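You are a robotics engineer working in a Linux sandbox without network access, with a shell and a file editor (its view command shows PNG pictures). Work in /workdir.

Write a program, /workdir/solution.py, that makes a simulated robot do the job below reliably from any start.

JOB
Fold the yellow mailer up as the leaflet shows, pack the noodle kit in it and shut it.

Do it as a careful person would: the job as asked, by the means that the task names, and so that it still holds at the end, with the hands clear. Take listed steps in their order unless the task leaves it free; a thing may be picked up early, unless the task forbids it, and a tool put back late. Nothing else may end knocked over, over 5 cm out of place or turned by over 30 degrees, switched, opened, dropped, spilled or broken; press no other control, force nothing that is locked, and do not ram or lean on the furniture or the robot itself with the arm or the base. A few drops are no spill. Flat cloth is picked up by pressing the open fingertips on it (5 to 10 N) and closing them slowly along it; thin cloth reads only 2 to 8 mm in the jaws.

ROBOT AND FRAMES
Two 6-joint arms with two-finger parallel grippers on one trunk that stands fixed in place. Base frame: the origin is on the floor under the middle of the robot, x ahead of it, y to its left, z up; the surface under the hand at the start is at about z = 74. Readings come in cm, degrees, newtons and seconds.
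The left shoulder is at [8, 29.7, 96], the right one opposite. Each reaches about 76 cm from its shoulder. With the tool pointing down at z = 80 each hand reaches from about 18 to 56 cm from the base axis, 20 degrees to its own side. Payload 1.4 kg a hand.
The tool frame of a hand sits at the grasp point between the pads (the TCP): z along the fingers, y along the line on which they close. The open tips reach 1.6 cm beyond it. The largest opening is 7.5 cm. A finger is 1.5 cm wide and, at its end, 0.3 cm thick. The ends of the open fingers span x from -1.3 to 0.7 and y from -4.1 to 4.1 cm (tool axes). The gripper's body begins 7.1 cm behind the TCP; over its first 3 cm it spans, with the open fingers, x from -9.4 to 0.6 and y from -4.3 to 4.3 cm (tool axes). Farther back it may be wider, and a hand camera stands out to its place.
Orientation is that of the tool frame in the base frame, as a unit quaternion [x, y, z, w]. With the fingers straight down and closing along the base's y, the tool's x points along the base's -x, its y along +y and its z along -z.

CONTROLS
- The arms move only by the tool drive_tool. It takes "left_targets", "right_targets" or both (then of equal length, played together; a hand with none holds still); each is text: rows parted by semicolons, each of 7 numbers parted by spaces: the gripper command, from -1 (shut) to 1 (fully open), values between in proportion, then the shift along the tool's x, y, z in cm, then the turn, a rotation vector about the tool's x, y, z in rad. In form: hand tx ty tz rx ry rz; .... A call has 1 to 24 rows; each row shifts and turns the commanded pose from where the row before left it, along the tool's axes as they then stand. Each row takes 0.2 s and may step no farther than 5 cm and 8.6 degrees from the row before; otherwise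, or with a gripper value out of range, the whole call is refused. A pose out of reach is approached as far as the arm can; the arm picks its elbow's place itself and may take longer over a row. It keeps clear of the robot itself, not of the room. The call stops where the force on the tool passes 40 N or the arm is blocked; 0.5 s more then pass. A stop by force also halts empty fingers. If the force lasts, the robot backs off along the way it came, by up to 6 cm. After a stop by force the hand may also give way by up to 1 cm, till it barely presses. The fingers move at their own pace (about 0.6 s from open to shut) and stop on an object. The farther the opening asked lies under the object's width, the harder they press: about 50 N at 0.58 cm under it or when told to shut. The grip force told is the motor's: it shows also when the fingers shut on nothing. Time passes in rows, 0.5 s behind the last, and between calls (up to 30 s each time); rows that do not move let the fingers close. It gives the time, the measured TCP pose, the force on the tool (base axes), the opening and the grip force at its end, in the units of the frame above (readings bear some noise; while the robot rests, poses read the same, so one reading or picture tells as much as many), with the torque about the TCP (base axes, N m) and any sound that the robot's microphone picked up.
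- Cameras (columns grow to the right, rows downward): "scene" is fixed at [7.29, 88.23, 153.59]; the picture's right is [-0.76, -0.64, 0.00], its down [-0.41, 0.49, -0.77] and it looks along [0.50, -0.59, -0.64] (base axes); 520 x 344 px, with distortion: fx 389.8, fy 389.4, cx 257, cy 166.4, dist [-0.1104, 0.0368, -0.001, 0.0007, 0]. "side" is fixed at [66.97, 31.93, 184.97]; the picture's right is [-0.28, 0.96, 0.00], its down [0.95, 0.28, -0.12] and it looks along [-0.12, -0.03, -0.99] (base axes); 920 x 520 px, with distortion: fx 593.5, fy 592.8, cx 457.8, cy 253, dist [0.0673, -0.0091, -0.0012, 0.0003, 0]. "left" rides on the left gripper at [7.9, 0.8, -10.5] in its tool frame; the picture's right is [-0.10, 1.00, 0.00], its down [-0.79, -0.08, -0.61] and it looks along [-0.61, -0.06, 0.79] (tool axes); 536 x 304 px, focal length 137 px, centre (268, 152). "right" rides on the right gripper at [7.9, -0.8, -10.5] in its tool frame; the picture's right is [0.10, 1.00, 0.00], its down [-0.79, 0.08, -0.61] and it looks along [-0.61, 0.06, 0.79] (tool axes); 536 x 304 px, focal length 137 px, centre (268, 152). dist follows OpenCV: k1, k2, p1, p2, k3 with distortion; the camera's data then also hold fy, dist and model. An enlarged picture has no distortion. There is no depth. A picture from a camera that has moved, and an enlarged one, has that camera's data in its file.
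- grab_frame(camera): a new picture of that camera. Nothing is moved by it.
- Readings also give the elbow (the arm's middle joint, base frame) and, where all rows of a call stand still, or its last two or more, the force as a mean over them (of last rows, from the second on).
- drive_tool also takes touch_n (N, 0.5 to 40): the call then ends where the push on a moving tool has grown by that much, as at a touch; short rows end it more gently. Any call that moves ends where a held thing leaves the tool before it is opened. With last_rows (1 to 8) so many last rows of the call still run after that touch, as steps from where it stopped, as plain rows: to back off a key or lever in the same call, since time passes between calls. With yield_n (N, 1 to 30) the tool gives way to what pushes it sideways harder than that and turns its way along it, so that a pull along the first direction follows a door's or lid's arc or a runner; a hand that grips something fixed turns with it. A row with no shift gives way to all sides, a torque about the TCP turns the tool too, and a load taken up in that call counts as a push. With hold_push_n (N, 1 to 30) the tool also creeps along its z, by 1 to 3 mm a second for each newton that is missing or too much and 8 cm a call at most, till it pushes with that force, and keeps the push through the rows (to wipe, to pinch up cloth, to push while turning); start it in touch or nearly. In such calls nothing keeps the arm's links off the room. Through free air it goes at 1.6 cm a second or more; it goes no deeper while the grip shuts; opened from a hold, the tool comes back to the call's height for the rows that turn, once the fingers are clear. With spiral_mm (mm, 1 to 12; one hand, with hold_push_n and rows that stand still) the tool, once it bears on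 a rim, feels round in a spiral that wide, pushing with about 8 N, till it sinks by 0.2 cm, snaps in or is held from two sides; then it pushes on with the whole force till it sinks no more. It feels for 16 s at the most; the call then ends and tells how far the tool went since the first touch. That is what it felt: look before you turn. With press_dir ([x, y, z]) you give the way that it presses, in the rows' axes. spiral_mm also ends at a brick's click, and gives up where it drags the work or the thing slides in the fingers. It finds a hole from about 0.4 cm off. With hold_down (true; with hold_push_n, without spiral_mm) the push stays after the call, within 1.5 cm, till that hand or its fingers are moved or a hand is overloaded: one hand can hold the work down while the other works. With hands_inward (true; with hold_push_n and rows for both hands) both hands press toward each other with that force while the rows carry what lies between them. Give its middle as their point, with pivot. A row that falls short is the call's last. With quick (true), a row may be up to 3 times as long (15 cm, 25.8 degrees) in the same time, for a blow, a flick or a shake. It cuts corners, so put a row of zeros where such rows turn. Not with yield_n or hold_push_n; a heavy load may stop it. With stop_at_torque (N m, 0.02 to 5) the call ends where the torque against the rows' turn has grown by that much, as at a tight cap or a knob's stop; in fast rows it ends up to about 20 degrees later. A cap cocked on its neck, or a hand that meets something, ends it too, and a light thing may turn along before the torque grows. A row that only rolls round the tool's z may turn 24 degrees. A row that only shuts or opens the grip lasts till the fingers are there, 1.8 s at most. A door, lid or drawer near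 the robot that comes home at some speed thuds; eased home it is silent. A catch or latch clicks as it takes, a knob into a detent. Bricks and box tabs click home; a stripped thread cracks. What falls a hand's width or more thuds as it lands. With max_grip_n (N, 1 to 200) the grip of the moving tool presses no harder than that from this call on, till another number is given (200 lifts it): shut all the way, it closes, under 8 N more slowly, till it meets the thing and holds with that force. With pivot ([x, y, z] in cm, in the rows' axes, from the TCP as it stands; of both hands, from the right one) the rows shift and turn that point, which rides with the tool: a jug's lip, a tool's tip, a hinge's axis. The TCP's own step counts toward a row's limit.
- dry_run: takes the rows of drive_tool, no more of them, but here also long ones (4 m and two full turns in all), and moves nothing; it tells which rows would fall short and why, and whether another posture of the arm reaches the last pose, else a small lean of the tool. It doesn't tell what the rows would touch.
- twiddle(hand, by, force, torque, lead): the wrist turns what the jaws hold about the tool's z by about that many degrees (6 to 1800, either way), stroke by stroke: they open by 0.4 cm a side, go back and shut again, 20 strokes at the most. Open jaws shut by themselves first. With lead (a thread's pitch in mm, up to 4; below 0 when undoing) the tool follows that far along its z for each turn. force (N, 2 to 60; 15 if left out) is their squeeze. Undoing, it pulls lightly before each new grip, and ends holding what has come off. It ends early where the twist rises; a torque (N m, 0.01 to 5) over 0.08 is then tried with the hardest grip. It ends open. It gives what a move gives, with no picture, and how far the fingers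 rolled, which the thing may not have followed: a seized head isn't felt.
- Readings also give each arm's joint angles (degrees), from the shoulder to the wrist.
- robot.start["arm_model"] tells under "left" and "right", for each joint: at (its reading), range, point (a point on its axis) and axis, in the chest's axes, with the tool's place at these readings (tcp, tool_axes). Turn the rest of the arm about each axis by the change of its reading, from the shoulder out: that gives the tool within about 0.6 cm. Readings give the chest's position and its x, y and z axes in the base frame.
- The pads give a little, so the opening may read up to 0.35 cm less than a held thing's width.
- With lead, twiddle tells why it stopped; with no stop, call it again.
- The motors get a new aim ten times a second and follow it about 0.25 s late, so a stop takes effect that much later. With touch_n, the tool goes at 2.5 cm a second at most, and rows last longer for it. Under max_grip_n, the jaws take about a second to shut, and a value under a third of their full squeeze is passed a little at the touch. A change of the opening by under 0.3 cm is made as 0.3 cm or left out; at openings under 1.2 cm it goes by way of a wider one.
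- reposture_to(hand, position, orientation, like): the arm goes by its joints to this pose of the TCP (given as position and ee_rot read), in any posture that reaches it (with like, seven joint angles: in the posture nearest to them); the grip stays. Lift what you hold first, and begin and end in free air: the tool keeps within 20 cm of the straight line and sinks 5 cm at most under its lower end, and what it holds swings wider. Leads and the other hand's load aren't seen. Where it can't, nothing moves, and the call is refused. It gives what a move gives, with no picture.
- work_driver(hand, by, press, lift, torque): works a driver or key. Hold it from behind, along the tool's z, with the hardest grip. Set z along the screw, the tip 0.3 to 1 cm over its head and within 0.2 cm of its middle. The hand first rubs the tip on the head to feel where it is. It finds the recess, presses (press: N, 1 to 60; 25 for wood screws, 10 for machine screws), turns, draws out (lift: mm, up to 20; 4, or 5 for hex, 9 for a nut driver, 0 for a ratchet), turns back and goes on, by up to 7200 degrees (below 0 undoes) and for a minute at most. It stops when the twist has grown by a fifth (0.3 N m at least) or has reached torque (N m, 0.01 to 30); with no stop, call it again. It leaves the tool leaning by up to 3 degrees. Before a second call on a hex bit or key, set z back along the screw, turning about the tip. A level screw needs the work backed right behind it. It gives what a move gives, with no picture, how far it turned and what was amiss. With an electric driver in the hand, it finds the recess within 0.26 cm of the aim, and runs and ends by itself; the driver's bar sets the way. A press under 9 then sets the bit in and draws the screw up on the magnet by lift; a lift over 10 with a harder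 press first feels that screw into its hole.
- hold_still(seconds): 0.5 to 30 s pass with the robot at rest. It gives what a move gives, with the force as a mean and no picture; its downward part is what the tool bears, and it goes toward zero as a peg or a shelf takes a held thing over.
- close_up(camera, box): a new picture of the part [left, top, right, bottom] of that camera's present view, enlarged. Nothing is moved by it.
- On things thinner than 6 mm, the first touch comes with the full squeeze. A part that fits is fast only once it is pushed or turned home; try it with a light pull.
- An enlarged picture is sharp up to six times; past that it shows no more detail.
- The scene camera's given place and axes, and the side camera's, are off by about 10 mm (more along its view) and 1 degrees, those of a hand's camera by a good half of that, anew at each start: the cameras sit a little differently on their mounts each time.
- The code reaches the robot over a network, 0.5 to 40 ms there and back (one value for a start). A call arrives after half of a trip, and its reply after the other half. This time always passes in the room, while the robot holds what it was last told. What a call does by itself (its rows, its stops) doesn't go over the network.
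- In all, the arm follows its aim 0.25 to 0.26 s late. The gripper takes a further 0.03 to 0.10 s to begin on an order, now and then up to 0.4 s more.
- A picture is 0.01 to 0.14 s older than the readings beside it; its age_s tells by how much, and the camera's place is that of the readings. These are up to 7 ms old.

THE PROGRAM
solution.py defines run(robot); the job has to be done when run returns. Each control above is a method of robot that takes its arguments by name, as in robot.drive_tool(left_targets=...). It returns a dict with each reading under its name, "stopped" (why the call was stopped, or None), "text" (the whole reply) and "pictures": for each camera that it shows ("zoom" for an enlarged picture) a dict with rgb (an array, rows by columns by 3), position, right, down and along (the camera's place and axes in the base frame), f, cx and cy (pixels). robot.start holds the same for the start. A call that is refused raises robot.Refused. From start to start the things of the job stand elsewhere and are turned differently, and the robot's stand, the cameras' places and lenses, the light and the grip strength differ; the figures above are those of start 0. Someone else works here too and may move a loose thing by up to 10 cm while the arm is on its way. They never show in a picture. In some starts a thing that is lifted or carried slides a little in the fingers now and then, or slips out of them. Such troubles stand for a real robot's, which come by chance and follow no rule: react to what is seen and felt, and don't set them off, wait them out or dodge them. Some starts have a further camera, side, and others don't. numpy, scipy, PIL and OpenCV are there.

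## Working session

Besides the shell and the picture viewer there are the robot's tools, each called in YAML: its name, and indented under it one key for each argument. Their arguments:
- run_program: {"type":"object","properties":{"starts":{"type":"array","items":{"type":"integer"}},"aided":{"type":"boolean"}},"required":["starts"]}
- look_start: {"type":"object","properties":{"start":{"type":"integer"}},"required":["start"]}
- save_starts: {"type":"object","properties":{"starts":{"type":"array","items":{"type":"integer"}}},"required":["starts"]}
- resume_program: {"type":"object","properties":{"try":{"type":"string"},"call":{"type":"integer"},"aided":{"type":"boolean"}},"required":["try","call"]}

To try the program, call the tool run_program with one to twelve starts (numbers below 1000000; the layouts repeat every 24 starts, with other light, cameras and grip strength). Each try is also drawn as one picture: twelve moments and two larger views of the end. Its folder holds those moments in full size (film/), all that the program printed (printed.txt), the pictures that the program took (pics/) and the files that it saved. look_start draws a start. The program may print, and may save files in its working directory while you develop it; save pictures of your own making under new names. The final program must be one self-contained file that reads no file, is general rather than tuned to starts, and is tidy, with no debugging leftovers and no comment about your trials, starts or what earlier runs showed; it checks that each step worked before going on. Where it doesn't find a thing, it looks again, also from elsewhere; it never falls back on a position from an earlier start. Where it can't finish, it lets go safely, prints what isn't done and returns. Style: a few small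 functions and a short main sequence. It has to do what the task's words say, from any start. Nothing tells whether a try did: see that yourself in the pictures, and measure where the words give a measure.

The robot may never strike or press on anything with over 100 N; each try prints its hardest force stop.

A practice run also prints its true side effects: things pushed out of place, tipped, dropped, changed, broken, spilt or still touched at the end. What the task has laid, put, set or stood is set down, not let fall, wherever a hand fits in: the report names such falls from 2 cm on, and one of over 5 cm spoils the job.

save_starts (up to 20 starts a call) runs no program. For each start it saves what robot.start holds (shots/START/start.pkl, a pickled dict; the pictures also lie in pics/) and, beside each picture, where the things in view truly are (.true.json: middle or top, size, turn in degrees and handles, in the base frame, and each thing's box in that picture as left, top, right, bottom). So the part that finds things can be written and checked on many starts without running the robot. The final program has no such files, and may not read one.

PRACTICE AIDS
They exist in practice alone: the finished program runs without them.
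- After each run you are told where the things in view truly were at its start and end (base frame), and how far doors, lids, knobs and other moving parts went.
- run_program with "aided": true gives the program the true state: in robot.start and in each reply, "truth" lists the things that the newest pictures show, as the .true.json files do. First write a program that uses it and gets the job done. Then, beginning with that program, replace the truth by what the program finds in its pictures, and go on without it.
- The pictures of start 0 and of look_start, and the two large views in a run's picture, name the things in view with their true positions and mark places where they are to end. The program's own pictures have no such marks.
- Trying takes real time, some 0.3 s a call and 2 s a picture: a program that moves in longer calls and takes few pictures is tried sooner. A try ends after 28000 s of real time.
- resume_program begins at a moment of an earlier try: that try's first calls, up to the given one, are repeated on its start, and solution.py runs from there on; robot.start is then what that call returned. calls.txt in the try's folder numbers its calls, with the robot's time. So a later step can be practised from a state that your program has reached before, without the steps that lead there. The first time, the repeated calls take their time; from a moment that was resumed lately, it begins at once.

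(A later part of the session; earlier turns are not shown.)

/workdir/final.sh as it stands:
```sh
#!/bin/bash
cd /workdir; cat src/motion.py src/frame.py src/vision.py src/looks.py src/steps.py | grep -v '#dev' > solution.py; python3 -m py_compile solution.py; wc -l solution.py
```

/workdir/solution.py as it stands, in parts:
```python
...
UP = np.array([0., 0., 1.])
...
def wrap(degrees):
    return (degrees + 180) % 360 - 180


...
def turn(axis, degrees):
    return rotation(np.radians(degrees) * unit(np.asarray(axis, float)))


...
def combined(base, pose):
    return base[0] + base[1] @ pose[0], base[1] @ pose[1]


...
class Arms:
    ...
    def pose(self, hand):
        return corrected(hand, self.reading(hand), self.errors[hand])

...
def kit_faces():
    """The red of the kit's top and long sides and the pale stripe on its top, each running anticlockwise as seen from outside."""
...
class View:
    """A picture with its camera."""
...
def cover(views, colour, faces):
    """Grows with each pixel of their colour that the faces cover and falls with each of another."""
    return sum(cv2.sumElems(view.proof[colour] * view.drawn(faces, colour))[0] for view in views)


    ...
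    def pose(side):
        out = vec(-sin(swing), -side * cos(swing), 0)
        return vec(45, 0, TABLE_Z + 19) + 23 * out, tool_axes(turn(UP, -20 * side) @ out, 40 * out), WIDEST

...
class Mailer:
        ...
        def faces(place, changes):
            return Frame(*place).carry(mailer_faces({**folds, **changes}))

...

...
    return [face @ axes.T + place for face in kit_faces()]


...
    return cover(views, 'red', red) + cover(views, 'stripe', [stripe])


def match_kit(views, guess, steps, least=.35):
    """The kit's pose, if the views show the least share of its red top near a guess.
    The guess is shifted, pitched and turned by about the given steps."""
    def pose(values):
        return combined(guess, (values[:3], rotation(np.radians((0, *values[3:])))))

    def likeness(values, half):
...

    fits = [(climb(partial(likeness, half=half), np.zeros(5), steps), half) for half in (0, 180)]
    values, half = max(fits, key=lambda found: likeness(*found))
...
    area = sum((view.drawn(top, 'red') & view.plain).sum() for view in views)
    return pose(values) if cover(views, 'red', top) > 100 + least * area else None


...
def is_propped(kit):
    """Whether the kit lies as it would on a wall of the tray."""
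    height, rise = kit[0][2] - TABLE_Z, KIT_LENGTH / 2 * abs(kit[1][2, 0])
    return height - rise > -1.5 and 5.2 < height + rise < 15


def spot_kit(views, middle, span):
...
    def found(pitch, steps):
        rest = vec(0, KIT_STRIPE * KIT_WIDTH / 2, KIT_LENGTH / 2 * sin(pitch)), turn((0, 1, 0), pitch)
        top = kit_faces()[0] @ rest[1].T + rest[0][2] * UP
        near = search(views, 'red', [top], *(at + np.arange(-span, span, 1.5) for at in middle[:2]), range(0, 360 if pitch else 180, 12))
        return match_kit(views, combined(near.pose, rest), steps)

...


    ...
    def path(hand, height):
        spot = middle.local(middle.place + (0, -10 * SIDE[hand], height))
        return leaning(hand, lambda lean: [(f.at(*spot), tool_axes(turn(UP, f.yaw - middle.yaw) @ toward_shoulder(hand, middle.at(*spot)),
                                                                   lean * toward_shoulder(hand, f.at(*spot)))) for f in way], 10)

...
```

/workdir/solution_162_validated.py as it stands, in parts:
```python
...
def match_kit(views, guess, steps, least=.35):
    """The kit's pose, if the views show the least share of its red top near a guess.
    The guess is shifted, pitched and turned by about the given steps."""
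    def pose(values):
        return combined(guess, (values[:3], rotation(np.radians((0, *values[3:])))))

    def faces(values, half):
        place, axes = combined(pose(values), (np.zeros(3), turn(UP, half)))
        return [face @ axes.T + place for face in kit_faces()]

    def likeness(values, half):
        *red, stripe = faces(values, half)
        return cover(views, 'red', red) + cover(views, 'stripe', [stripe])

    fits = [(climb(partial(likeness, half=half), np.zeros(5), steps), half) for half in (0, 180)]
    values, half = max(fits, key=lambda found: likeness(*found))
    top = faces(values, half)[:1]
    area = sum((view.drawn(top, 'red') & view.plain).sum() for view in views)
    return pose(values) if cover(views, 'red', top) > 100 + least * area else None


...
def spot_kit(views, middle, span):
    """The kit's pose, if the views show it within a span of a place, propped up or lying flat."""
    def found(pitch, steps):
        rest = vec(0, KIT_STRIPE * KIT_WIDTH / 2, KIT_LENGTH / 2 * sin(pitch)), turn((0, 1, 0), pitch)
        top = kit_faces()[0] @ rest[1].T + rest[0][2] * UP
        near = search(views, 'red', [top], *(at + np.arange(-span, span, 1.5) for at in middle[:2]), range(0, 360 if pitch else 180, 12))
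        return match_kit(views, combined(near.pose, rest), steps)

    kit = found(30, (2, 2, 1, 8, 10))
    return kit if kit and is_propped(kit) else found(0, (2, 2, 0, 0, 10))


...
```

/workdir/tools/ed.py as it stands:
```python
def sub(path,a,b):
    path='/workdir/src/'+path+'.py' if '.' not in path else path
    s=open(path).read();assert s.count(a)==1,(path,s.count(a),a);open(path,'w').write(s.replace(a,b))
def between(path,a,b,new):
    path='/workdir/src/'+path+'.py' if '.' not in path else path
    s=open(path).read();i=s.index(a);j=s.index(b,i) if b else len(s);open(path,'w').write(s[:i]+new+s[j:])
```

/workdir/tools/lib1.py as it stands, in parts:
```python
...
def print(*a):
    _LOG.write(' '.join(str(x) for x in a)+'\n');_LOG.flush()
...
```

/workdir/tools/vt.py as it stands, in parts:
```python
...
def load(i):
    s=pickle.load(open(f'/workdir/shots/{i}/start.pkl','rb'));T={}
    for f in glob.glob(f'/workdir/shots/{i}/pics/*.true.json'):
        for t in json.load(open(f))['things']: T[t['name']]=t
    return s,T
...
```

```bash
cd /workdir && python3 - <<'EOF'
import sys; sys.path.insert(0,'tools')
from ed import *
sub('looks','''def match_kit(views, guess, steps, least=.35):''','''def placed_kit(kit, half):
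    """The kit's faces at a pose; half is 180 where it lies the other way round."""
    place, axes = combined(kit, (np.zeros(3), turn(UP, half)))
    return [face @ axes.T + place for face in kit_faces()]


def kit_likeness(views, kit, half):
    *red, stripe = placed_kit(kit, half)
    return cover(views, 'red', red) + cover(views, 'stripe', [stripe])


def match_kit(views, guess, steps, least=.35):''')
sub('looks','''    def faces(values, half):
        place, axes = combined(pose(values), (np.zeros(3), turn(UP, half)))
        return [face @ axes.T + place for face in kit_faces()]

    def likeness(values, half):
        *red, stripe = faces(values, half)
        return cover(views, 'red', red) + cover(views, 'stripe', [stripe])
''','''    def likeness(values, half):
        return kit_likeness(views, pose(values), half)
''')
sub('looks','''    top = faces(values, half)[:1]''','''    top = placed_kit(pose(values), half)[:1]''')
sub('looks','''"""The kit's pose, if the views show it within a span of a place, propped up or lying flat."""''','''"""The kit's pose, if the views show it within a span of a place: flat or propped up, whichever looks more like it."""''')
sub('looks','''    kit = found(30, (2, 2, 1, 8, 10))
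    return kit if kit and is_propped(kit) else found(0, (2, 2, 0, 0, 10))
''','''    flat, raised = found(0, (2, 2, 0, 0, 10)), found(30, (2, 2, 1, 8, 10))
    kits = filter(None, (flat, raised if raised and is_propped(raised) else None))
    return max(kits, key=lambda kit: max(kit_likeness(views, kit, half) for half in (0, 180)), default=None)
''')
EOF
./final.sh && cat > t3.py <<'EOF'
import sys,glob,pickle,time,os
os.environ['OMP_NUM_THREADS']='1'
exec(open('/workdir/solution.py').read());cv2.setNumThreads(1)
def one(f):
    d=pickle.load(open(f,'rb'))
    if not d['kit'] or d['age']>3 or d['errors'] is None or d['span']>20: return
    views=[View(n,p,r,d['errors'][n]) for n,p,r in d['views']]
    k=spot_kit(views,d['middle'],d['span']);t=d['kit']
    if k is None: return f,t['centre'],t.get('tilt'),None
    c=k[0]+1.9*k[1][:,2];yaw=np.degrees(np.arctan2(k[1][1,0],k[1][0,0]))
    return f,t['centre'],t.get('tilt'),(c-t['centre']).round(1),round(wrap(2*(yaw-t['yaw']))/2),is_propped(k),round(float(np.linalg.norm(c[:2]-d['middle'][:2])))
from multiprocessing import Pool
with Pool(2) as p: R=[r for r in p.map(one,sorted(glob.glob('runs/1[5-7]*/kit*.pkl'))) if r]
print(len(R))
for r in R:
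    if r[3] is None or np.linalg.norm(r[3])>1.2 or abs(r[4])>6 or r[5]!=((r[2] or 0)>12): print(r[0][5:],*r[1:])
EOF
time python3 t3.py
```

```text
1443 solution.py
187
153_start20/kit156.pkl [42.3, 7.0, 79.2] 23 [-0.9 -1.8  1.7] -4 True 12
155_start49/kit76.pkl [41.1, -10.3, 82.3] 2 [ 0.3 -0.1 -0.4] 1 True 1
156_start49/kit101.pkl [41.0, -12.4, 79.9] 29 [-3.6 -0.2 -4. ] 11 False 32
156_start49/kit150.pkl [40.2, -21.2, 75.9] 0 None
156_start49/kit194.pkl [41.0, -14.4, 79.2] 24 None
156_start49/kit41.pkl [41.1, -14.6, 79.8] 29 None
158_start10/kit550.pkl [40.9, -14.5, 80.0] 31 [-1.3  0.9 -4.1] 8 False 30
158_start16/kit529.pkl [41.8, -6.0, 80.3] 32 None
158_start16/kit535.pkl [41.8, -6.0, 80.3] 32 [ 0.4  0.1 -1.2] 0 True 19
158_start18/kit573.pkl [43.1, -15.9, 79.6] 26 None
158_start2/kit520.pkl [40.5, -19.2, 79.0] 22 None
158_start32/kit547.pkl [41.2, -17.0, 79.3] 25 None
158_start38/kit578.pkl [41.6, -14.0, 80.1] 32 None
158_start69/kit516.pkl [41.2, -19.3, 75.9] 0 None
158_start7/kit531.pkl [41.4, -18.1, 79.1] 24 None
166_start120/kit273.pkl [61.5, -9.3, 75.9] 0 [-0.4 -1.4  0. ] 1 False 1
171_start96/kit117.pkl [74.5, -2.2, 75.9] 0 [-0.8 -1.2  0. ] -2 False 23
171_start96/kit130.pkl [74.5, -2.2, 75.9] 0 [-1.  -0.7  0. ] -2 False 26
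171_start96/kit157.pkl [74.5, -2.2, 75.9] 0 [-5.6 -2.2  3.6] -37 True 21
171_start96/kit175.pkl [74.5, -2.2, 75.9] 0 [-1.  -0.9  0. ] -2 False 26
real	2m1.344s
user	3m56.913s
sys	0m0.874s
```

run_program:
  starts: [125,126,127,128,129,130,131,132,133,134,135,144]

```text
start 125: the program ran to its end; ended at 1242 s after 645 calls; force stops 0; side effects: none; picture: runs/172_start125/film.png
truly, at the start (base frame, cm): yellow mailer middle [47.0, 17.9, 74.1], turned -79.0 degrees; noodle kit middle [55.2, -10.6, 76.0], turned 151.0 degrees; yellow mailer inside top [47.4, 18.0, 74.2], turned -79.0 degrees; yellow mailer left front ear middle [35.0, 29.1, 74.1], turned to -0.0 degrees (shut 90.0, open 0.0); yellow mailer front wall middle [37.5, 16.0, 74.1], turned to 0.0 degrees (shut 90.0, open 0.0); yellow mailer left outer wall middle [44.3, 31.4, 74.1], turned to 0.0 degrees (shut 90.0, open 0.0); yellow mailer left wall top middle [43.6, 34.6, 74.1], turned to 0.0 degrees (shut 90.0, open 0.0); yellow mailer left inner wall middle [43.0, 37.9, 74.1], turned to 0.0 degrees (shut 90.0, open 0.0); yellow mailer right front ear middle [40.3, 3.0, 74.1], turned to -0.0 degrees (shut 90.0, open 0.0); yellow mailer left back ear middle [53.7, 32.9, 74.1], turned to 0.0 degrees (shut 90.0, open 0.0); yellow mailer back wall middle [56.5, 19.9, 74.1], turned to -0.0 degrees (shut 90.0, open 0.0); yellow mailer right outer wall middle [49.7, 4.5, 74.1], turned to 0.0 degrees (shut 90.0, open 0.0); yellow mailer right wall top middle [50.4, 1.3, 74.1], turned to -0.0 degrees (shut 90.0, open 0.0); yellow mailer right inner wall middle [51.0, -2.0, 74.1], turned to -0.0 degrees (shut 90.0, open 0.0); yellow mailer right back ear middle [59.0, 6.8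, 74.1], turned to 0.0 degrees (shut 90.0, open 0.0); yellow mailer left lid wing middle [63.7, 33.7, 74.1], turned to 0.0 degrees (shut 90.0, open 0.0)
truly, at the end (base frame, cm): yellow mailer middle [42.3, 0.7, 74.1], turned -89.0 degrees; noodle kit middle [41.7, 0.5, 76.1], turned -88.0 degrees; yellow mailer inside top [42.7, 0.7, 74.2], turned -89.0 degrees; yellow mailer left wall top middle [42.2, 11.1, 80.3], turned to 88.1 degrees (shut 90.0, open 0.0); yellow mailer right wall top middle [42.4, -9.7, 80.3], turned to 87.3 degrees (shut 90.0, open 0.0); yellow mailer left outer wall middle [42.2, 11.3, 77.2], turned to 89.6 degrees (shut 90.0, open 0.0); yellow mailer left back ear middle [45.9, 11.1, 77.0], turned to 89.6 degrees (shut 90.0, open 0.0); yellow mailer left lid wing middle [42.2, 10.4, 77.7], turned to 90.8 degrees (shut 90.0, open 0.0); yellow mailer left inner wall middle [42.2, 10.8, 77.3], turned to 91.2 degrees (shut 90.0, open 0.0); yellow mailer right outer wall middle [42.5, -9.9, 77.2], turned to 89.6 degrees (shut 90.0, open 0.0); yellow mailer left front ear middle [38.6, 11.0, 77.1], turned to 89.6 degrees (shut 90.0, open 0.0); yellow mailer right lid wing middle [42.3, -9.0, 77.7], turned to 90.3 degrees (shut 90.0, open 0.0); yellow mailer right back ear middle [46.1, -9.6, 77.0], turned to 89.6 degrees (shut 90.0, open 0.0); yellow mailer right inner wall middle [42.4, -9.4, 77.3], turned to 92.0 degrees (shut 90.0, open 0.0); yellow mailer right front ear middle [38.8, -9.7, 77.1], turned to 89.6 degrees (shut 90.0, open 0.0); yellow mailer lid middle [42.4, 0.7, 80.1], turned to 91.4 degrees (shut 90.0, open 0.0)
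truly, parts that move: yellow mailer left front ear turns from 90 (shut) to 0 (open) degrees: -0 at the start, -7.2 to 151.9 on the way, 89.6 at the end; yellow mailer front wall turns from 90 (shut) to 0 (open) degrees: 0 at the start, 0 to 141.5 on the way, 89.4 at the end; yellow mailer left outer wall turns from 90 (shut) to 0 (open) degrees: 0 at the start, 0 to 90.4 on the way, 89.6 at the end; yellow mailer left wall top turns from 90 (shut) to 0 (open) degrees: 0 at the start, -0.1 to 103.8 on the way, 88.1 at the end; yellow mailer left inner wall turns from 90 (shut) to 0 (open) degrees: 0 at the start, -0.3 to 107.2 on the way, 91.2 at the end; yellow mailer right front ear turns from 90 (shut) to 0 (open) degrees: -0 at the start, -7.2 to 152.1 on the way, 89.6 at the end; yellow mailer left back ear turns from 90 (shut) to 0 (open) degrees: 0 at the start, -24.9 to 154 on the way, 89.6 at the end; yellow mailer back wall turns from 90 (shut) to 0 (open) degrees: -0 at the start, -0 to 148.2 on the way, 90.4 at the end
The noodle kit is packed and the mailer is shut.

start 126: the program ran to its end; ended at 1256 s after 646 calls; force stops 0; side effects: none; picture: runs/172_start126/film.png
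truly, at the start (base frame, cm): yellow mailer middle [43.7, 12.8, 74.1], turned -121.0 degrees; noodle kit middle [40.1, -17.8, 75.9], turned 86.0 degrees; yellow mailer inside top [44.1, 12.6, 74.2], turned -121.0 degrees; yellow mailer front wall middle [35.5, 17.9, 74.1], turned to 0.0 degrees (shut 90.0, open 0.0); yellow mailer left front ear middle [42.5, 29.2, 74.1], turned to -0.0 degrees (shut 90.0, open 0.0); yellow mailer right inner wall middle [33.2, -4.5, 74.1], turned to 0.0 degrees (shut 90.0, open 0.0); yellow mailer right wall top middle [34.9, -1.7, 74.1], turned to 0.0 degrees (shut 90.0, open 0.0); yellow mailer left outer wall middle [50.8, 24.6, 74.1], turned to 0.0 degrees (shut 90.0, open 0.0); yellow mailer right outer wall middle [36.6, 1.1, 74.1], turned to 0.0 degrees (shut 90.0, open 0.0); yellow mailer left wall top middle [52.6, 27.4, 74.1], turned to 0.0 degrees (shut 90.0, open 0.0); yellow mailer right back ear middle [45.0, -3.5, 74.1], turned to 0.0 degrees (shut 90.0, open 0.0); yellow mailer left inner wall middle [54.3, 30.2, 74.1], turned to 0.0 degrees (shut 90.0, open 0.0); yellow mailer right front ear middle [28.7, 6.4, 74.1], turned to -0.0 degrees (shut 90.0, open 0.0); yellow mailer left back ear middle [58.8, 19.3, 74.1], turned to 0.0 degrees (shut 90.0, open 0.0); yellow mailer back wall middle [52.0, 7.8, 74.1], turned to -0.0 degrees (shut 90.0, open 0.0); yellow mailer right lid wing middle [54.2, -7.6, 74.1], turned to 0.0 degrees (shut 90.0, open 0.0)
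truly, at the end (base frame, cm): yellow mailer middle [43.0, 0.4, 74.1], turned -90.0 degrees; noodle kit middle [42.6, 0.7, 76.1], turned 90.0 degrees; yellow mailer inside top [43.4, 0.4, 74.2], turned -90.0 degrees; yellow mailer left wall top middle [43.0, 10.7, 80.3], turned to 87.2 degrees (shut 90.0, open 0.0); yellow mailer right wall top middle [42.9, -10.0, 80.3], turned to 87.2 degrees (shut 90.0, open 0.0); yellow mailer left outer wall middle [43.0, 11.0, 77.2], turned to 89.6 degrees (shut 90.0, open 0.0); yellow mailer left lid wing middle [42.9, 10.1, 77.7], turned to 91.2 degrees (shut 90.0, open 0.0); yellow mailer left inner wall middle [43.0, 10.4, 77.3], turned to 92.1 degrees (shut 90.0, open 0.0); yellow mailer left back ear middle [46.7, 10.7, 77.0], turned to 89.6 degrees (shut 90.0, open 0.0); yellow mailer left front ear middle [39.4, 10.7, 77.1], turned to 89.6 degrees (shut 90.0, open 0.0); yellow mailer right outer wall middle [42.9, -10.2, 77.2], turned to 89.6 degrees (shut 90.0, open 0.0); yellow mailer right lid wing middle [42.8, -9.3, 77.7], turned to 91.3 degrees (shut 90.0, open 0.0); yellow mailer right back ear middle [46.5, -10.0, 77.0], turned to 89.6 degrees (shut 90.0, open 0.0); yellow mailer right inner wall middle [42.9, -9.7, 77.3], turned to 92.1 degrees (shut 90.0, open 0.0); yellow mailer right front ear middle [39.2, -10.0, 77.1], turned to 89.6 degrees (shut 90.0, open 0.0); yellow mailer lid middle [43.0, 0.4, 80.1], turned to 91.4 degrees (shut 90.0, open 0.0)
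truly, parts that move: yellow mailer front wall turns from 90 (shut) to 0 (open) degrees: 0 at the start, 0 to 142.7 on the way, 89.4 at the end; yellow mailer left front ear turns from 90 (shut) to 0 (open) degrees: -0 at the start, -9.7 to 151.6 on the way, 89.6 at the end; yellow mailer right inner wall turns from 90 (shut) to 0 (open) degrees: 0 at the start, 0 to 110.9 on the way, 92.1 at the end; yellow mailer right wall top turns from 90 (shut) to 0 (open) degrees: 0 at the start, 0 to 103.3 on the way, 87.2 at the end; yellow mailer left outer wall turns from 90 (shut) to 0 (open) degrees: 0 at the start, 0 to 90.4 on the way, 89.6 at the end; yellow mailer right outer wall turns from 90 (shut) to 0 (open) degrees: 0 at the start, 0 to 90.4 on the way, 89.6 at the end; yellow mailer left wall top turns from 90 (shut) to 0 (open) degrees: 0 at the start, -1.2 to 103.9 on the way, 87.2 at the end; yellow mailer right back ear turns from 90 (shut) to 0 (open) degrees: 0 at the start, -24.4 to 153.5 on the way, 89.6 at the end
The noodle kit is packed and the mailer is shut.

start 127: the program ran to its end; ended at 1289 s after 671 calls; force stops 0; side effects: none; picture: runs/172_start127/film.png
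truly, at the start (base frame, cm): yellow mailer middle [45.9, 27.1, 74.1], turned -62.0 degrees; noodle kit middle [55.8, -16.2, 75.9], turned -62.0 degrees; yellow mailer inside top [46.2, 27.2, 74.2], turned -62.0 degrees; yellow mailer front wall middle [37.3, 22.5, 74.1], turned to 0.0 degrees (shut 90.0, open 0.0); yellow mailer left front ear middle [31.1, 34.3, 74.1], turned to -0.0 degrees (shut 90.0, open 0.0); yellow mailer left outer wall middle [39.4, 39.1, 74.1], turned to 0.0 degrees (shut 90.0, open 0.0); yellow mailer left wall top middle [37.8, 42.1, 74.1], turned to 0.0 degrees (shut 90.0, open 0.0); yellow mailer right front ear middle [43.7, 10.8, 74.1], turned to -0.0 degrees (shut 90.0, open 0.0); yellow mailer left inner wall middle [36.2, 45.0, 74.1], turned to 0.0 degrees (shut 90.0, open 0.0); yellow mailer right outer wall middle [52.3, 15.0, 74.1], turned to 0.0 degrees (shut 90.0, open 0.0); yellow mailer back wall middle [54.4, 31.7, 74.1], turned to -0.0 degrees (shut 90.0, open 0.0); yellow mailer left back ear middle [48.0, 43.3, 74.1], turned to 0.0 degrees (shut 90.0, open 0.0); yellow mailer right wall top middle [53.9, 12.1, 74.1], turned to 0.0 degrees (shut 90.0, open 0.0); yellow mailer right inner wall middle [55.5, 9.2, 74.1], turned to 0.0 degrees (shut 90.0, open 0.0); yellow mailer right back ear middle [60.6, 19.9, 74.1], turned to 0.0 degrees (shut 90.0, open 0.0); yellow mailer lid middle [62.8, 36.2, 74.1], turned to 0.0 degrees (shut 90.0, open 0.0)
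truly, at the end (base frame, cm): yellow mailer middle [42.9, 0.3, 74.1], turned -91.0 degrees; noodle kit middle [42.3, 0.2, 76.1], turned 91.0 degrees; yellow mailer inside top [43.3, 0.2, 74.2], turned -91.0 degrees; yellow mailer left wall top middle [43.2, 10.6, 80.3], turned to 87.2 degrees (shut 90.0, open 0.0); yellow mailer right wall top middle [42.7, -10.1, 80.3], turned to 86.8 degrees (shut 90.0, open 0.0); yellow mailer left outer wall middle [43.2, 10.9, 77.2], turned to 89.6 degrees (shut 90.0, open 0.0); yellow mailer left lid wing middle [43.1, 10.0, 77.7], turned to 90.4 degrees (shut 90.0, open 0.0); yellow mailer left inner wall middle [43.2, 10.3, 77.3], turned to 92.1 degrees (shut 90.0, open 0.0); yellow mailer right outer wall middle [42.7, -10.3, 77.2], turned to 89.6 degrees (shut 90.0, open 0.0); yellow mailer left back ear middle [46.8, 10.5, 77.0], turned to 89.6 degrees (shut 90.0, open 0.0); yellow mailer right lid wing middle [42.6, -9.5, 77.7], turned to 90.1 degrees (shut 90.0, open 0.0); yellow mailer right back ear middle [46.3, -10.2, 77.0], turned to 89.6 degrees (shut 90.0, open 0.0); yellow mailer right inner wall middle [42.7, -9.8, 77.3], turned to 92.6 degrees (shut 90.0, open 0.0); yellow mailer left front ear middle [39.5, 10.7, 77.1], turned to 89.6 degrees (shut 90.0, open 0.0); yellow mailer right front ear middle [39.0, -10.0, 77.1], turned to 89.6 degrees (shut 90.0, open 0.0); yellow mailer lid middle [43.0, 0.3, 80.1], turned to 91.5 degrees (shut 90.0, open 0.0)
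truly, parts that move: yellow mailer front wall turns from 90 (shut) to 0 (open) degrees: 0 at the start, 0 to 144.8 on the way, 89.4 at the end; yellow mailer left front ear turns from 90 (shut) to 0 (open) degrees: -0 at the start, -13.9 to 165.6 on the way, 89.6 at the end; yellow mailer left outer wall turns from 90 (shut) to 0 (open) degrees: 0 at the start, 0 to 90.6 on the way, 89.6 at the end; yellow mailer left wall top turns from 90 (shut) to 0 (open) degrees: 0 at the start, -0.1 to 103.3 on the way, 87.2 at the end; yellow mailer right front ear turns from 90 (shut) to 0 (open) degrees: -0 at the start, -13.9 to 150.7 on the way, 89.6 at the end; yellow mailer left inner wall turns from 90 (shut) to 0 (open) degrees: 0 at the start, 0 to 102.1 on the way, 92.1 at the end; yellow mailer right outer wall turns from 90 (shut) to 0 (open) degrees: 0 at the start, 0 to 90.4 on the way, 89.6 at the end; yellow mailer back wall turns from 90 (shut) to 0 (open) degrees: -0 at the start, -0 to 146.7 on the way, 90.3 at the end
The noodle kit is packed and the mailer is shut.

start 128: the program ran to its end; ended at 1259 s after 658 calls; force stops 0; side effects: none; picture: runs/172_start128/film.png
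truly, at the start (base frame, cm): yellow mailer middle [46.5, 18.0, 74.1], turned -129.0 degrees; noodle kit middle [46.7, -17.4, 75.9], turned 162.0 degrees; yellow mailer inside top [46.8, 17.7, 74.2], turned -129.0 degrees; yellow mailer front wall middle [39.0, 24.1, 74.1], turned to 0.0 degrees (shut 90.0, open 0.0); yellow mailer right front ear middle [30.6, 13.8, 74.1], turned to -0.0 degrees (shut 90.0, open 0.0); yellow mailer right outer wall middle [37.8, 7.4, 74.1], turned to 0.0 degrees (shut 90.0, open 0.0); yellow mailer right wall top middle [35.7, 4.8, 74.1], turned to 0.0 degrees (shut 90.0, open 0.0); yellow mailer left front ear middle [47.5, 34.3, 74.1], turned to -0.0 degrees (shut 90.0, open 0.0); yellow mailer right inner wall middle [33.6, 2.3, 74.1], turned to 0.0 degrees (shut 90.0, open 0.0); yellow mailer left outer wall middle [55.2, 28.5, 74.1], turned to 0.0 degrees (shut 90.0, open 0.0); yellow mailer back wall middle [54.0, 11.8, 74.1], turned to -0.0 degrees (shut 90.0, open 0.0); yellow mailer right back ear middle [45.4, 1.6, 74.1], turned to 0.0 degrees (shut 90.0, open 0.0); yellow mailer left wall top middle [57.3, 31.1, 74.1], turned to 0.0 degrees (shut 90.0, open 0.0); yellow mailer left inner wall middle [59.4, 33.7, 74.1], turned to 0.0 degrees (shut 90.0, open 0.0); yellow mailer left back ear middle [62.3, 22.2, 74.1], turned to 0.0 degrees (shut 90.0, open 0.0); yellow mailer lid middle [61.4, 5.7, 74.1], turned to 0.0 degrees (shut 90.0, open 0.0)
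truly, at the end (base frame, cm): yellow mailer middle [43.5, 0.4, 74.1], turned -89.0 degrees; noodle kit middle [42.8, 0.2, 76.1], turned -87.0 degrees; yellow mailer inside top [43.9, 0.4, 74.2], turned -89.0 degrees; yellow mailer left wall top middle [43.3, 10.8, 80.3], turned to 87.7 degrees (shut 90.0, open 0.0); yellow mailer right wall top middle [43.7, -10.0, 80.3], turned to 86.8 degrees (shut 90.0, open 0.0); yellow mailer left outer wall middle [43.3, 11.0, 77.2], turned to 89.6 degrees (shut 90.0, open 0.0); yellow mailer left lid wing middle [43.2, 10.1, 77.7], turned to 90.9 degrees (shut 90.0, open 0.0); yellow mailer left back ear middle [46.9, 10.8, 77.0], turned to 89.6 degrees (shut 90.0, open 0.0); yellow mailer left inner wall middle [43.3, 10.5, 77.3], turned to 91.7 degrees (shut 90.0, open 0.0); yellow mailer right outer wall middle [43.7, -10.2, 77.2], turned to 89.6 degrees (shut 90.0, open 0.0); yellow mailer right lid wing middle [43.6, -9.3, 77.7], turned to 91.2 degrees (shut 90.0, open 0.0); yellow mailer right inner wall middle [43.7, -9.7, 77.3], turned to 92.5 degrees (shut 90.0, open 0.0); yellow mailer right back ear middle [47.4, -9.9, 77.0], turned to 89.6 degrees (shut 90.0, open 0.0); yellow mailer left front ear middle [39.6, 10.7, 77.1], turned to 89.6 degrees (shut 90.0, open 0.0); yellow mailer lid middle [43.6, 0.4, 80.1], turned to 91.5 degrees (shut 90.0, open 0.0); yellow mailer back wall middle [50.1, 0.5, 77.2], turned to 90.4 degrees (shut 90.0, open 0.0)
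truly, parts that move: yellow mailer front wall turns from 90 (shut) to 0 (open) degrees: 0 at the start, 0 to 146.9 on the way, 89.4 at the end; yellow mailer right front ear turns from 90 (shut) to 0 (open) degrees: -0 at the start, -21.3 to 151.4 on the way, 89.6 at the end; yellow mailer right outer wall turns from 90 (shut) to 0 (open) degrees: 0 at the start, 0 to 90.4 on the way, 89.6 at the end; yellow mailer right wall top turns from 90 (shut) to 0 (open) degrees: 0 at the start, 0 to 103.4 on the way, 86.8 at the end; yellow mailer left front ear turns from 90 (shut) to 0 (open) degrees: -0 at the start, -21.3 to 152.7 on the way, 89.6 at the end; yellow mailer right inner wall turns from 90 (shut) to 0 (open) degrees: 0 at the start, -0.1 to 110.1 on the way, 92.5 at the end; yellow mailer left outer wall turns from 90 (shut) to 0 (open) degrees: 0 at the start, 0 to 90.4 on the way, 89.6 at the end; yellow mailer back wall turns from 90 (shut) to 0 (open) degrees: -0 at the start, -0 to 148.2 on the way, 90.4 at the end
The noodle kit is packed and the mailer is shut.

start 129: the program ran to its end; ended at 1263 s after 643 calls; force stops 0; side effects: none; picture: runs/172_start129/film.png
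truly, at the start (base frame, cm): yellow mailer middle [35.9, 21.6, 74.1], turned -93.0 degrees; noodle kit middle [43.6, -23.1, 75.9], turned 57.0 degrees; yellow mailer inside top [36.3, 21.6, 74.2], turned -93.0 degrees; yellow mailer front wall middle [26.3, 22.0, 74.1], turned to 0.0 degrees (shut 90.0, open 0.0); yellow mailer right front ear middle [25.8, 8.7, 74.1], turned to -0.0 degrees (shut 90.0, open 0.0); yellow mailer right outer wall middle [35.3, 7.9, 74.1], turned to 0.0 degrees (shut 90.0, open 0.0); yellow mailer right wall top middle [35.2, 4.6, 74.1], turned to 0.0 degrees (shut 90.0, open 0.0); yellow mailer left front ear middle [27.0, 35.3, 74.1], turned to -0.0 degrees (shut 90.0, open 0.0); yellow mailer back wall middle [45.6, 21.2, 74.1], turned to -0.0 degrees (shut 90.0, open 0.0); yellow mailer right inner wall middle [35.0, 1.3, 74.1], turned to 0.0 degrees (shut 90.0, open 0.0); yellow mailer left outer wall middle [36.5, 35.3, 74.1], turned to 0.0 degrees (shut 90.0, open 0.0); yellow mailer right back ear middle [44.9, 7.9, 74.1], turned to 0.0 degrees (shut 90.0, open 0.0); yellow mailer left wall top middle [36.7, 38.6, 74.1], turned to 0.0 degrees (shut 90.0, open 0.0); yellow mailer left back ear middle [46.0, 34.5, 74.1], turned to 0.0 degrees (shut 90.0, open 0.0); yellow mailer left inner wall middle [36.8, 41.9, 74.1], turned to 0.0 degrees (shut 90.0, open 0.0); yellow mailer lid middle [55.2, 20.7, 74.1], turned to 0.0 degrees (shut 90.0, open 0.0)
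truly, at the end (base frame, cm): yellow mailer middle [43.7, 0.4, 74.1], turned -91.0 degrees; noodle kit middle [42.9, 0.1, 76.1], turned 90.0 degrees; yellow mailer left wall top middle [43.8, 10.8, 80.3], turned to 87.0 degrees (shut 90.0, open 0.0); yellow mailer right wall top middle [43.6, -9.9, 80.3], turned to 87.1 degrees (shut 90.0, open 0.0); yellow mailer left outer wall middle [43.8, 11.0, 77.2], turned to 89.6 degrees (shut 90.0, open 0.0); yellow mailer left lid wing middle [43.6, 10.2, 77.7], turned to 90.5 degrees (shut 90.0, open 0.0); yellow mailer left inner wall middle [43.8, 10.5, 77.3], turned to 92.3 degrees (shut 90.0, open 0.0); yellow mailer left back ear middle [47.4, 10.8, 77.0], turned to 89.6 degrees (shut 90.0, open 0.0); yellow mailer left front ear middle [40.1, 10.8, 77.1], turned to 89.6 degrees (shut 90.0, open 0.0); yellow mailer right outer wall middle [43.6, -10.2, 77.2], turned to 89.6 degrees (shut 90.0, open 0.0); yellow mailer right lid wing middle [43.4, -9.3, 77.7], turned to 91.2 degrees (shut 90.0, open 0.0); yellow mailer right inner wall middle [43.6, -9.7, 77.3], turned to 92.2 degrees (shut 90.0, open 0.0); yellow mailer right back ear middle [47.2, -10.0, 77.0], turned to 89.6 degrees (shut 90.0, open 0.0); yellow mailer lid middle [43.7, 0.4, 80.1], turned to 91.2 degrees (shut 90.0, open 0.0); yellow mailer back wall middle [50.2, 0.4, 77.2], turned to 90.6 degrees (shut 90.0, open 0.0); yellow mailer front wall middle [37.0, 0.5, 77.2], turned to 89.4 degrees (shut 90.0, open 0.0)
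truly, parts that move: yellow mailer front wall turns from 90 (shut) to 0 (open) degrees: 0 at the start, 0 to 122.3 on the way, 89.4 at the end; yellow mailer right front ear turns from 90 (shut) to 0 (open) degrees: -0 at the start, -0 to 152.4 on the way, 89.6 at the end; yellow mailer right outer wall turns from 90 (shut) to 0 (open) degrees: 0 at the start, 0 to 90.4 on the way, 89.6 at the end; yellow mailer right wall top turns from 90 (shut) to 0 (open) degrees: 0 at the start, -1.4 to 103.2 on the way, 87.1 at the end; yellow mailer left front ear turns from 90 (shut) to 0 (open) degrees: -0 at the start, -0 to 150.9 on the way, 89.6 at the end; yellow mailer back wall turns from 90 (shut) to 0 (open) degrees: -0 at the start, -0 to 147.8 on the way, 90.6 at the end; yellow mailer right inner wall turns from 90 (shut) to 0 (open) degrees: 0 at the start, -1.3 to 109.6 on the way, 92.2 at the end; yellow mailer left outer wall turns from 90 (shut) to 0 (open) degrees: 0 at the start, 0 to 90.4 on the way, 89.6 at the end
The noodle kit is packed and the mailer is shut.

start 130: the program ran to its end; ended at 1275 s after 659 calls; force stops 0; side effects: none; picture: runs/172_start130/film.png
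truly, at the start (base frame, cm): yellow mailer middle [37.1, 2.7, 74.1], turned -106.0 degrees; noodle kit middle [67.0, -23.2, 75.9], turned 130.0 degrees; yellow mailer inside top [37.5, 2.6, 74.2], turned -106.0 degrees; yellow mailer right inner wall middle [31.6, -16.9, 74.1], turned to 0.0 degrees (shut 90.0, open 0.0); yellow mailer left front ear middle [31.5, 18.1, 74.1], turned to -0.0 degrees (shut 90.0, open 0.0); yellow mailer right wall top middle [32.5, -13.7, 74.1], turned to 0.0 degrees (shut 90.0, open 0.0); yellow mailer front wall middle [27.8, 5.3, 74.1], turned to 0.0 degrees (shut 90.0, open 0.0); yellow mailer right outer wall middle [33.4, -10.5, 74.1], turned to 0.0 degrees (shut 90.0, open 0.0); yellow mailer left outer wall middle [40.8, 15.9, 74.1], turned to 0.0 degrees (shut 90.0, open 0.0); yellow mailer right back ear middle [42.7, -12.7, 74.1], turned to 0.0 degrees (shut 90.0, open 0.0); yellow mailer left wall top middle [41.7, 19.1, 74.1], turned to 0.0 degrees (shut 90.0, open 0.0); yellow mailer left inner wall middle [42.6, 22.3, 74.1], turned to 0.0 degrees (shut 90.0, open 0.0); yellow mailer right front ear middle [24.3, -7.5, 74.1], turned to -0.0 degrees (shut 90.0, open 0.0); yellow mailer left back ear middle [49.9, 12.9, 74.1], turned to 0.0 degrees (shut 90.0, open 0.0); yellow mailer right lid wing middle [52.6, -14.3, 74.1], turned to 0.0 degrees (shut 90.0, open 0.0); yellow mailer back wall middle [46.4, 0.1, 74.1], turned to -0.0 degrees (shut 90.0, open 0.0)
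truly, at the end (base frame, cm): yellow mailer middle [42.8, 0.5, 74.1], turned -89.0 degrees; noodle kit middle [42.4, 0.4, 76.1], turned -88.0 degrees; yellow mailer inside top [43.2, 0.5, 74.2], turned -89.0 degrees; yellow mailer left wall top middle [42.7, 10.9, 80.3], turned to 87.4 degrees (shut 90.0, open 0.0); yellow mailer right wall top middle [42.9, -9.9, 80.3], turned to 87.8 degrees (shut 90.0, open 0.0); yellow mailer left outer wall middle [42.7, 11.1, 77.2], turned to 89.6 degrees (shut 90.0, open 0.0); yellow mailer left lid wing middle [42.6, 10.2, 77.7], turned to 90.4 degrees (shut 90.0, open 0.0); yellow mailer left back ear middle [46.3, 10.9, 77.0], turned to 89.6 degrees (shut 90.0, open 0.0); yellow mailer left inner wall middle [42.7, 10.6, 77.3], turned to 91.9 degrees (shut 90.0, open 0.0); yellow mailer right outer wall middle [42.9, -10.1, 77.2], turned to 89.6 degrees (shut 90.0, open 0.0); yellow mailer right lid wing middle [42.8, -9.2, 77.7], turned to 90.4 degrees (shut 90.0, open 0.0); yellow mailer left front ear middle [39.1, 10.8, 77.1], turned to 89.6 degrees (shut 90.0, open 0.0); yellow mailer right inner wall middle [42.9, -9.6, 77.3], turned to 91.5 degrees (shut 90.0, open 0.0); yellow mailer right back ear middle [46.6, -9.8, 77.0], turned to 89.6 degrees (shut 90.0, open 0.0); yellow mailer right front ear middle [39.3, -9.9, 77.1], turned to 89.6 degrees (shut 90.0, open 0.0); yellow mailer lid middle [42.9, 0.5, 80.1], turned to 91.5 degrees (shut 90.0, open 0.0)
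truly, parts that move: yellow mailer right inner wall turns from 90 (shut) to 0 (open) degrees: 0 at the start, 0 to 111.7 on the way, 91.5 at the end; yellow mailer left front ear turns from 90 (shut) to 0 (open) degrees: -0 at the start, -9.3 to 150.8 on the way, 89.6 at the end; yellow mailer right wall top turns from 90 (shut) to 0 (open) degrees: 0 at the start, 0 to 103.4 on the way, 87.8 at the end; yellow mailer front wall turns from 90 (shut) to 0 (open) degrees: 0 at the start, 0 to 142.5 on the way, 89.4 at the end; yellow mailer right outer wall turns from 90 (shut) to 0 (open) degrees: 0 at the start, 0 to 90.4 on the way, 89.6 at the end; yellow mailer left outer wall turns from 90 (shut) to 0 (open) degrees: 0 at the start, 0 to 90.4 on the way, 89.6 at the end; yellow mailer right back ear turns from 90 (shut) to 0 (open) degrees: 0 at the start, -23.2 to 151.2 on the way, 89.6 at the end; yellow mailer left wall top turns from 90 (shut) to 0 (open) degrees: 0 at the start, -0.1 to 103.5 on the way, 87.4 at the end
The noodle kit is packed and the mailer is shut.

start 131: the program ran to its end; ended at 1311 s after 693 calls; force stops 0; side effects: none; picture: runs/172_start131/film.png
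truly, at the start (base frame, cm): yellow mailer middle [44.4, 31.5, 74.1], turned -133.0 degrees; noodle kit middle [50.0, -8.9, 75.9], turned 174.0 degrees; yellow mailer inside top [44.7, 31.2, 74.2], turned -133.0 degrees; yellow mailer right front ear middle [28.4, 28.2, 74.1], turned to -0.0 degrees (shut 90.0, open 0.0); yellow mailer front wall middle [37.3, 38.1, 74.1], turned to 0.0 degrees (shut 90.0, open 0.0); yellow mailer right outer wall middle [35.1, 21.4, 74.1], turned to 0.0 degrees (shut 90.0, open 0.0); yellow mailer right wall top middle [32.8, 19.0, 74.1], turned to 0.0 degrees (shut 90.0, open 0.0); yellow mailer right inner wall middle [30.6, 16.6, 74.1], turned to 0.0 degrees (shut 90.0, open 0.0); yellow mailer right back ear middle [42.3, 15.2, 74.1], turned to 0.0 degrees (shut 90.0, open 0.0); yellow mailer left front ear middle [46.5, 47.7, 74.1], turned to -0.0 degrees (shut 90.0, open 0.0); yellow mailer back wall middle [51.5, 24.8, 74.1], turned to -0.0 degrees (shut 90.0, open 0.0); yellow mailer left outer wall middle [53.8, 41.5, 74.1], turned to 0.0 degrees (shut 90.0, open 0.0); yellow mailer left wall top middle [56.0, 43.9, 74.1], turned to 0.0 degrees (shut 90.0, open 0.0); yellow mailer right lid wing middle [50.4, 9.3, 74.1], turned to 0.0 degrees (shut 90.0, open 0.0); yellow mailer left back ear middle [60.5, 34.7, 74.1], turned to 0.0 degrees (shut 90.0, open 0.0); yellow mailer left inner wall middle [58.3, 46.3, 74.1], turned to 0.0 degrees (shut 90.0, open 0.0)
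truly, at the end (base frame, cm): yellow mailer middle [43.2, 0.4, 74.1], turned -89.0 degrees; noodle kit middle [42.4, -0.2, 76.1], turned -89.0 degrees; yellow mailer inside top [43.6, 0.4, 74.2], turned -89.0 degrees; yellow mailer left wall top middle [43.0, 10.8, 80.3], turned to 88.3 degrees (shut 90.0, open 0.0); yellow mailer right wall top middle [43.3, -10.0, 80.3], turned to 88.2 degrees (shut 90.0, open 0.0); yellow mailer left outer wall middle [43.0, 11.0, 77.2], turned to 89.6 degrees (shut 90.0, open 0.0); yellow mailer left lid wing middle [42.9, 10.1, 77.7], turned to 90.6 degrees (shut 90.0, open 0.0); yellow mailer left back ear middle [46.6, 10.8, 77.0], turned to 89.6 degrees (shut 90.0, open 0.0); yellow mailer left inner wall middle [43.0, 10.5, 77.3], turned to 91.0 degrees (shut 90.0, open 0.0); yellow mailer left front ear middle [39.3, 10.7, 77.1], turned to 89.6 degrees (shut 90.0, open 0.0); yellow mailer right outer wall middle [43.3, -10.2, 77.2], turned to 89.6 degrees (shut 90.0, open 0.0); yellow mailer right lid wing middle [43.2, -9.4, 77.7], turned to 89.9 degrees (shut 90.0, open 0.0); yellow mailer right inner wall middle [43.3, -9.7, 77.3], turned to 91.1 degrees (shut 90.0, open 0.0); yellow mailer right back ear middle [46.9, -9.9, 77.0], turned to 89.6 degrees (shut 90.0, open 0.0); yellow mailer right front ear middle [39.7, -10.0, 77.1], turned to 89.6 degrees (shut 90.0, open 0.0); yellow mailer lid middle [43.2, 0.4, 80.1], turned to 91.5 degrees (shut 90.0, open 0.0)
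truly, parts that move: yellow mailer right front ear turns from 90 (shut) to 0 (open) degrees: -0 at the start, -2.7 to 152.4 on the way, 89.6 at the end; yellow mailer front wall turns from 90 (shut) to 0 (open) degrees: 0 at the start, -0.1 to 138.8 on the way, 89.4 at the end; yellow mailer right outer wall turns from 90 (shut) to 0 (open) degrees: 0 at the start, 0 to 90.4 on the way, 89.6 at the end; yellow mailer right wall top turns from 90 (shut) to 0 (open) degrees: 0 at the start, -0.1 to 103.4 on the way, 88.2 at the end; yellow mailer right inner wall turns from 90 (shut) to 0 (open) degrees: 0 at the start, -0.2 to 113.9 on the way, 91.1 at the end; yellow mailer right back ear turns from 90 (shut) to 0 (open) degrees: 0 at the start, -25.4 to 149.6 on the way, 89.6 at the end; yellow mailer left front ear turns from 90 (shut) to 0 (open) degrees: -0 at the start, -2.7 to 152.3 on the way, 89.6 at the end; yellow mailer back wall turns from 90 (shut) to 0 (open) degrees: -0 at the start, -0 to 148.3 on the way, 90.4 at the end
The noodle kit is packed and the mailer is shut.

start 132: the program ran to its end; ended at 1237 s after 635 calls; force stops 0; side effects: none; picture: runs/172_start132/film.png
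truly, at the start (base frame, cm): yellow mailer middle [47.0, 31.4, 74.1], turned 19.0 degrees; noodle kit middle [46.6, -10.5, 75.9], turned 66.0 degrees; yellow mailer inside top [46.9, 31.8, 74.2], turned 19.0 degrees; yellow mailer left inner wall middle [27.8, 24.9, 74.1], turned to 0.0 degrees (shut 90.0, open 0.0); yellow mailer left wall top middle [30.9, 26.0, 74.1], turned to 0.0 degrees (shut 90.0, open 0.0); yellow mailer left outer wall middle [34.1, 27.1, 74.1], turned to 0.0 degrees (shut 90.0, open 0.0); yellow mailer left back ear middle [31.4, 36.2, 74.1], turned to 0.0 degrees (shut 90.0, open 0.0); yellow mailer left front ear middle [37.5, 18.1, 74.1], turned to -0.0 degrees (shut 90.0, open 0.0); yellow mailer left lid wing middle [29.3, 46.1, 74.1], turned to 0.0 degrees (shut 90.0, open 0.0); yellow mailer back wall middle [43.9, 40.6, 74.1], turned to -0.0 degrees (shut 90.0, open 0.0); yellow mailer front wall middle [50.1, 22.3, 74.1], turned to 0.0 degrees (shut 90.0, open 0.0); yellow mailer lid middle [40.9, 49.7, 74.1], turned to 0.0 degrees (shut 90.0, open 0.0); yellow mailer tuck flap middle [37.9, 58.5, 74.1], turned to -0.0 degrees (shut 90.0, open 0.0); yellow mailer right outer wall middle [60.0, 35.8, 74.1], turned to 0.0 degrees (shut 90.0, open 0.0); yellow mailer right back ear middle [56.6, 44.7, 74.1], turned to 0.0 degrees (shut 90.0, open 0.0); yellow mailer right front ear middle [62.7, 26.6, 74.1], turned to -0.0 degrees (shut 90.0, open 0.0)
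truly, at the end (base frame, cm): yellow mailer middle [43.7, 0.6, 74.1], turned -91.0 degrees; noodle kit middle [43.1, 0.3, 76.1], turned 89.0 degrees; yellow mailer inside top [44.1, 0.6, 74.2], turned -91.0 degrees; yellow mailer left wall top middle [44.0, 10.9, 80.3], turned to 87.4 degrees (shut 90.0, open 0.0); yellow mailer right wall top middle [43.5, -9.8, 80.3], turned to 87.4 degrees (shut 90.0, open 0.0); yellow mailer left outer wall middle [44.0, 11.2, 77.2], turned to 89.6 degrees (shut 90.0, open 0.0); yellow mailer left lid wing middle [43.9, 10.3, 77.7], turned to 90.7 degrees (shut 90.0, open 0.0); yellow mailer left inner wall middle [44.0, 10.7, 77.3], turned to 91.9 degrees (shut 90.0, open 0.0); yellow mailer left back ear middle [47.6, 10.8, 77.0], turned to 89.6 degrees (shut 90.0, open 0.0); yellow mailer left front ear middle [40.3, 11.0, 77.1], turned to 89.6 degrees (shut 90.0, open 0.0); yellow mailer right outer wall middle [43.5, -10.0, 77.2], turned to 89.6 degrees (shut 90.0, open 0.0); yellow mailer right lid wing middle [43.4, -9.1, 77.7], turned to 90.8 degrees (shut 90.0, open 0.0); yellow mailer right inner wall middle [43.5, -9.5, 77.3], turned to 91.9 degrees (shut 90.0, open 0.0); yellow mailer right back ear middle [47.1, -9.9, 77.0], turned to 89.6 degrees (shut 90.0, open 0.0); yellow mailer right front ear middle [39.8, -9.7, 77.1], turned to 89.6 degrees (shut 90.0, open 0.0); yellow mailer lid middle [43.8, 0.6, 80.1], turned to 91.5 degrees (shut 90.0, open 0.0)
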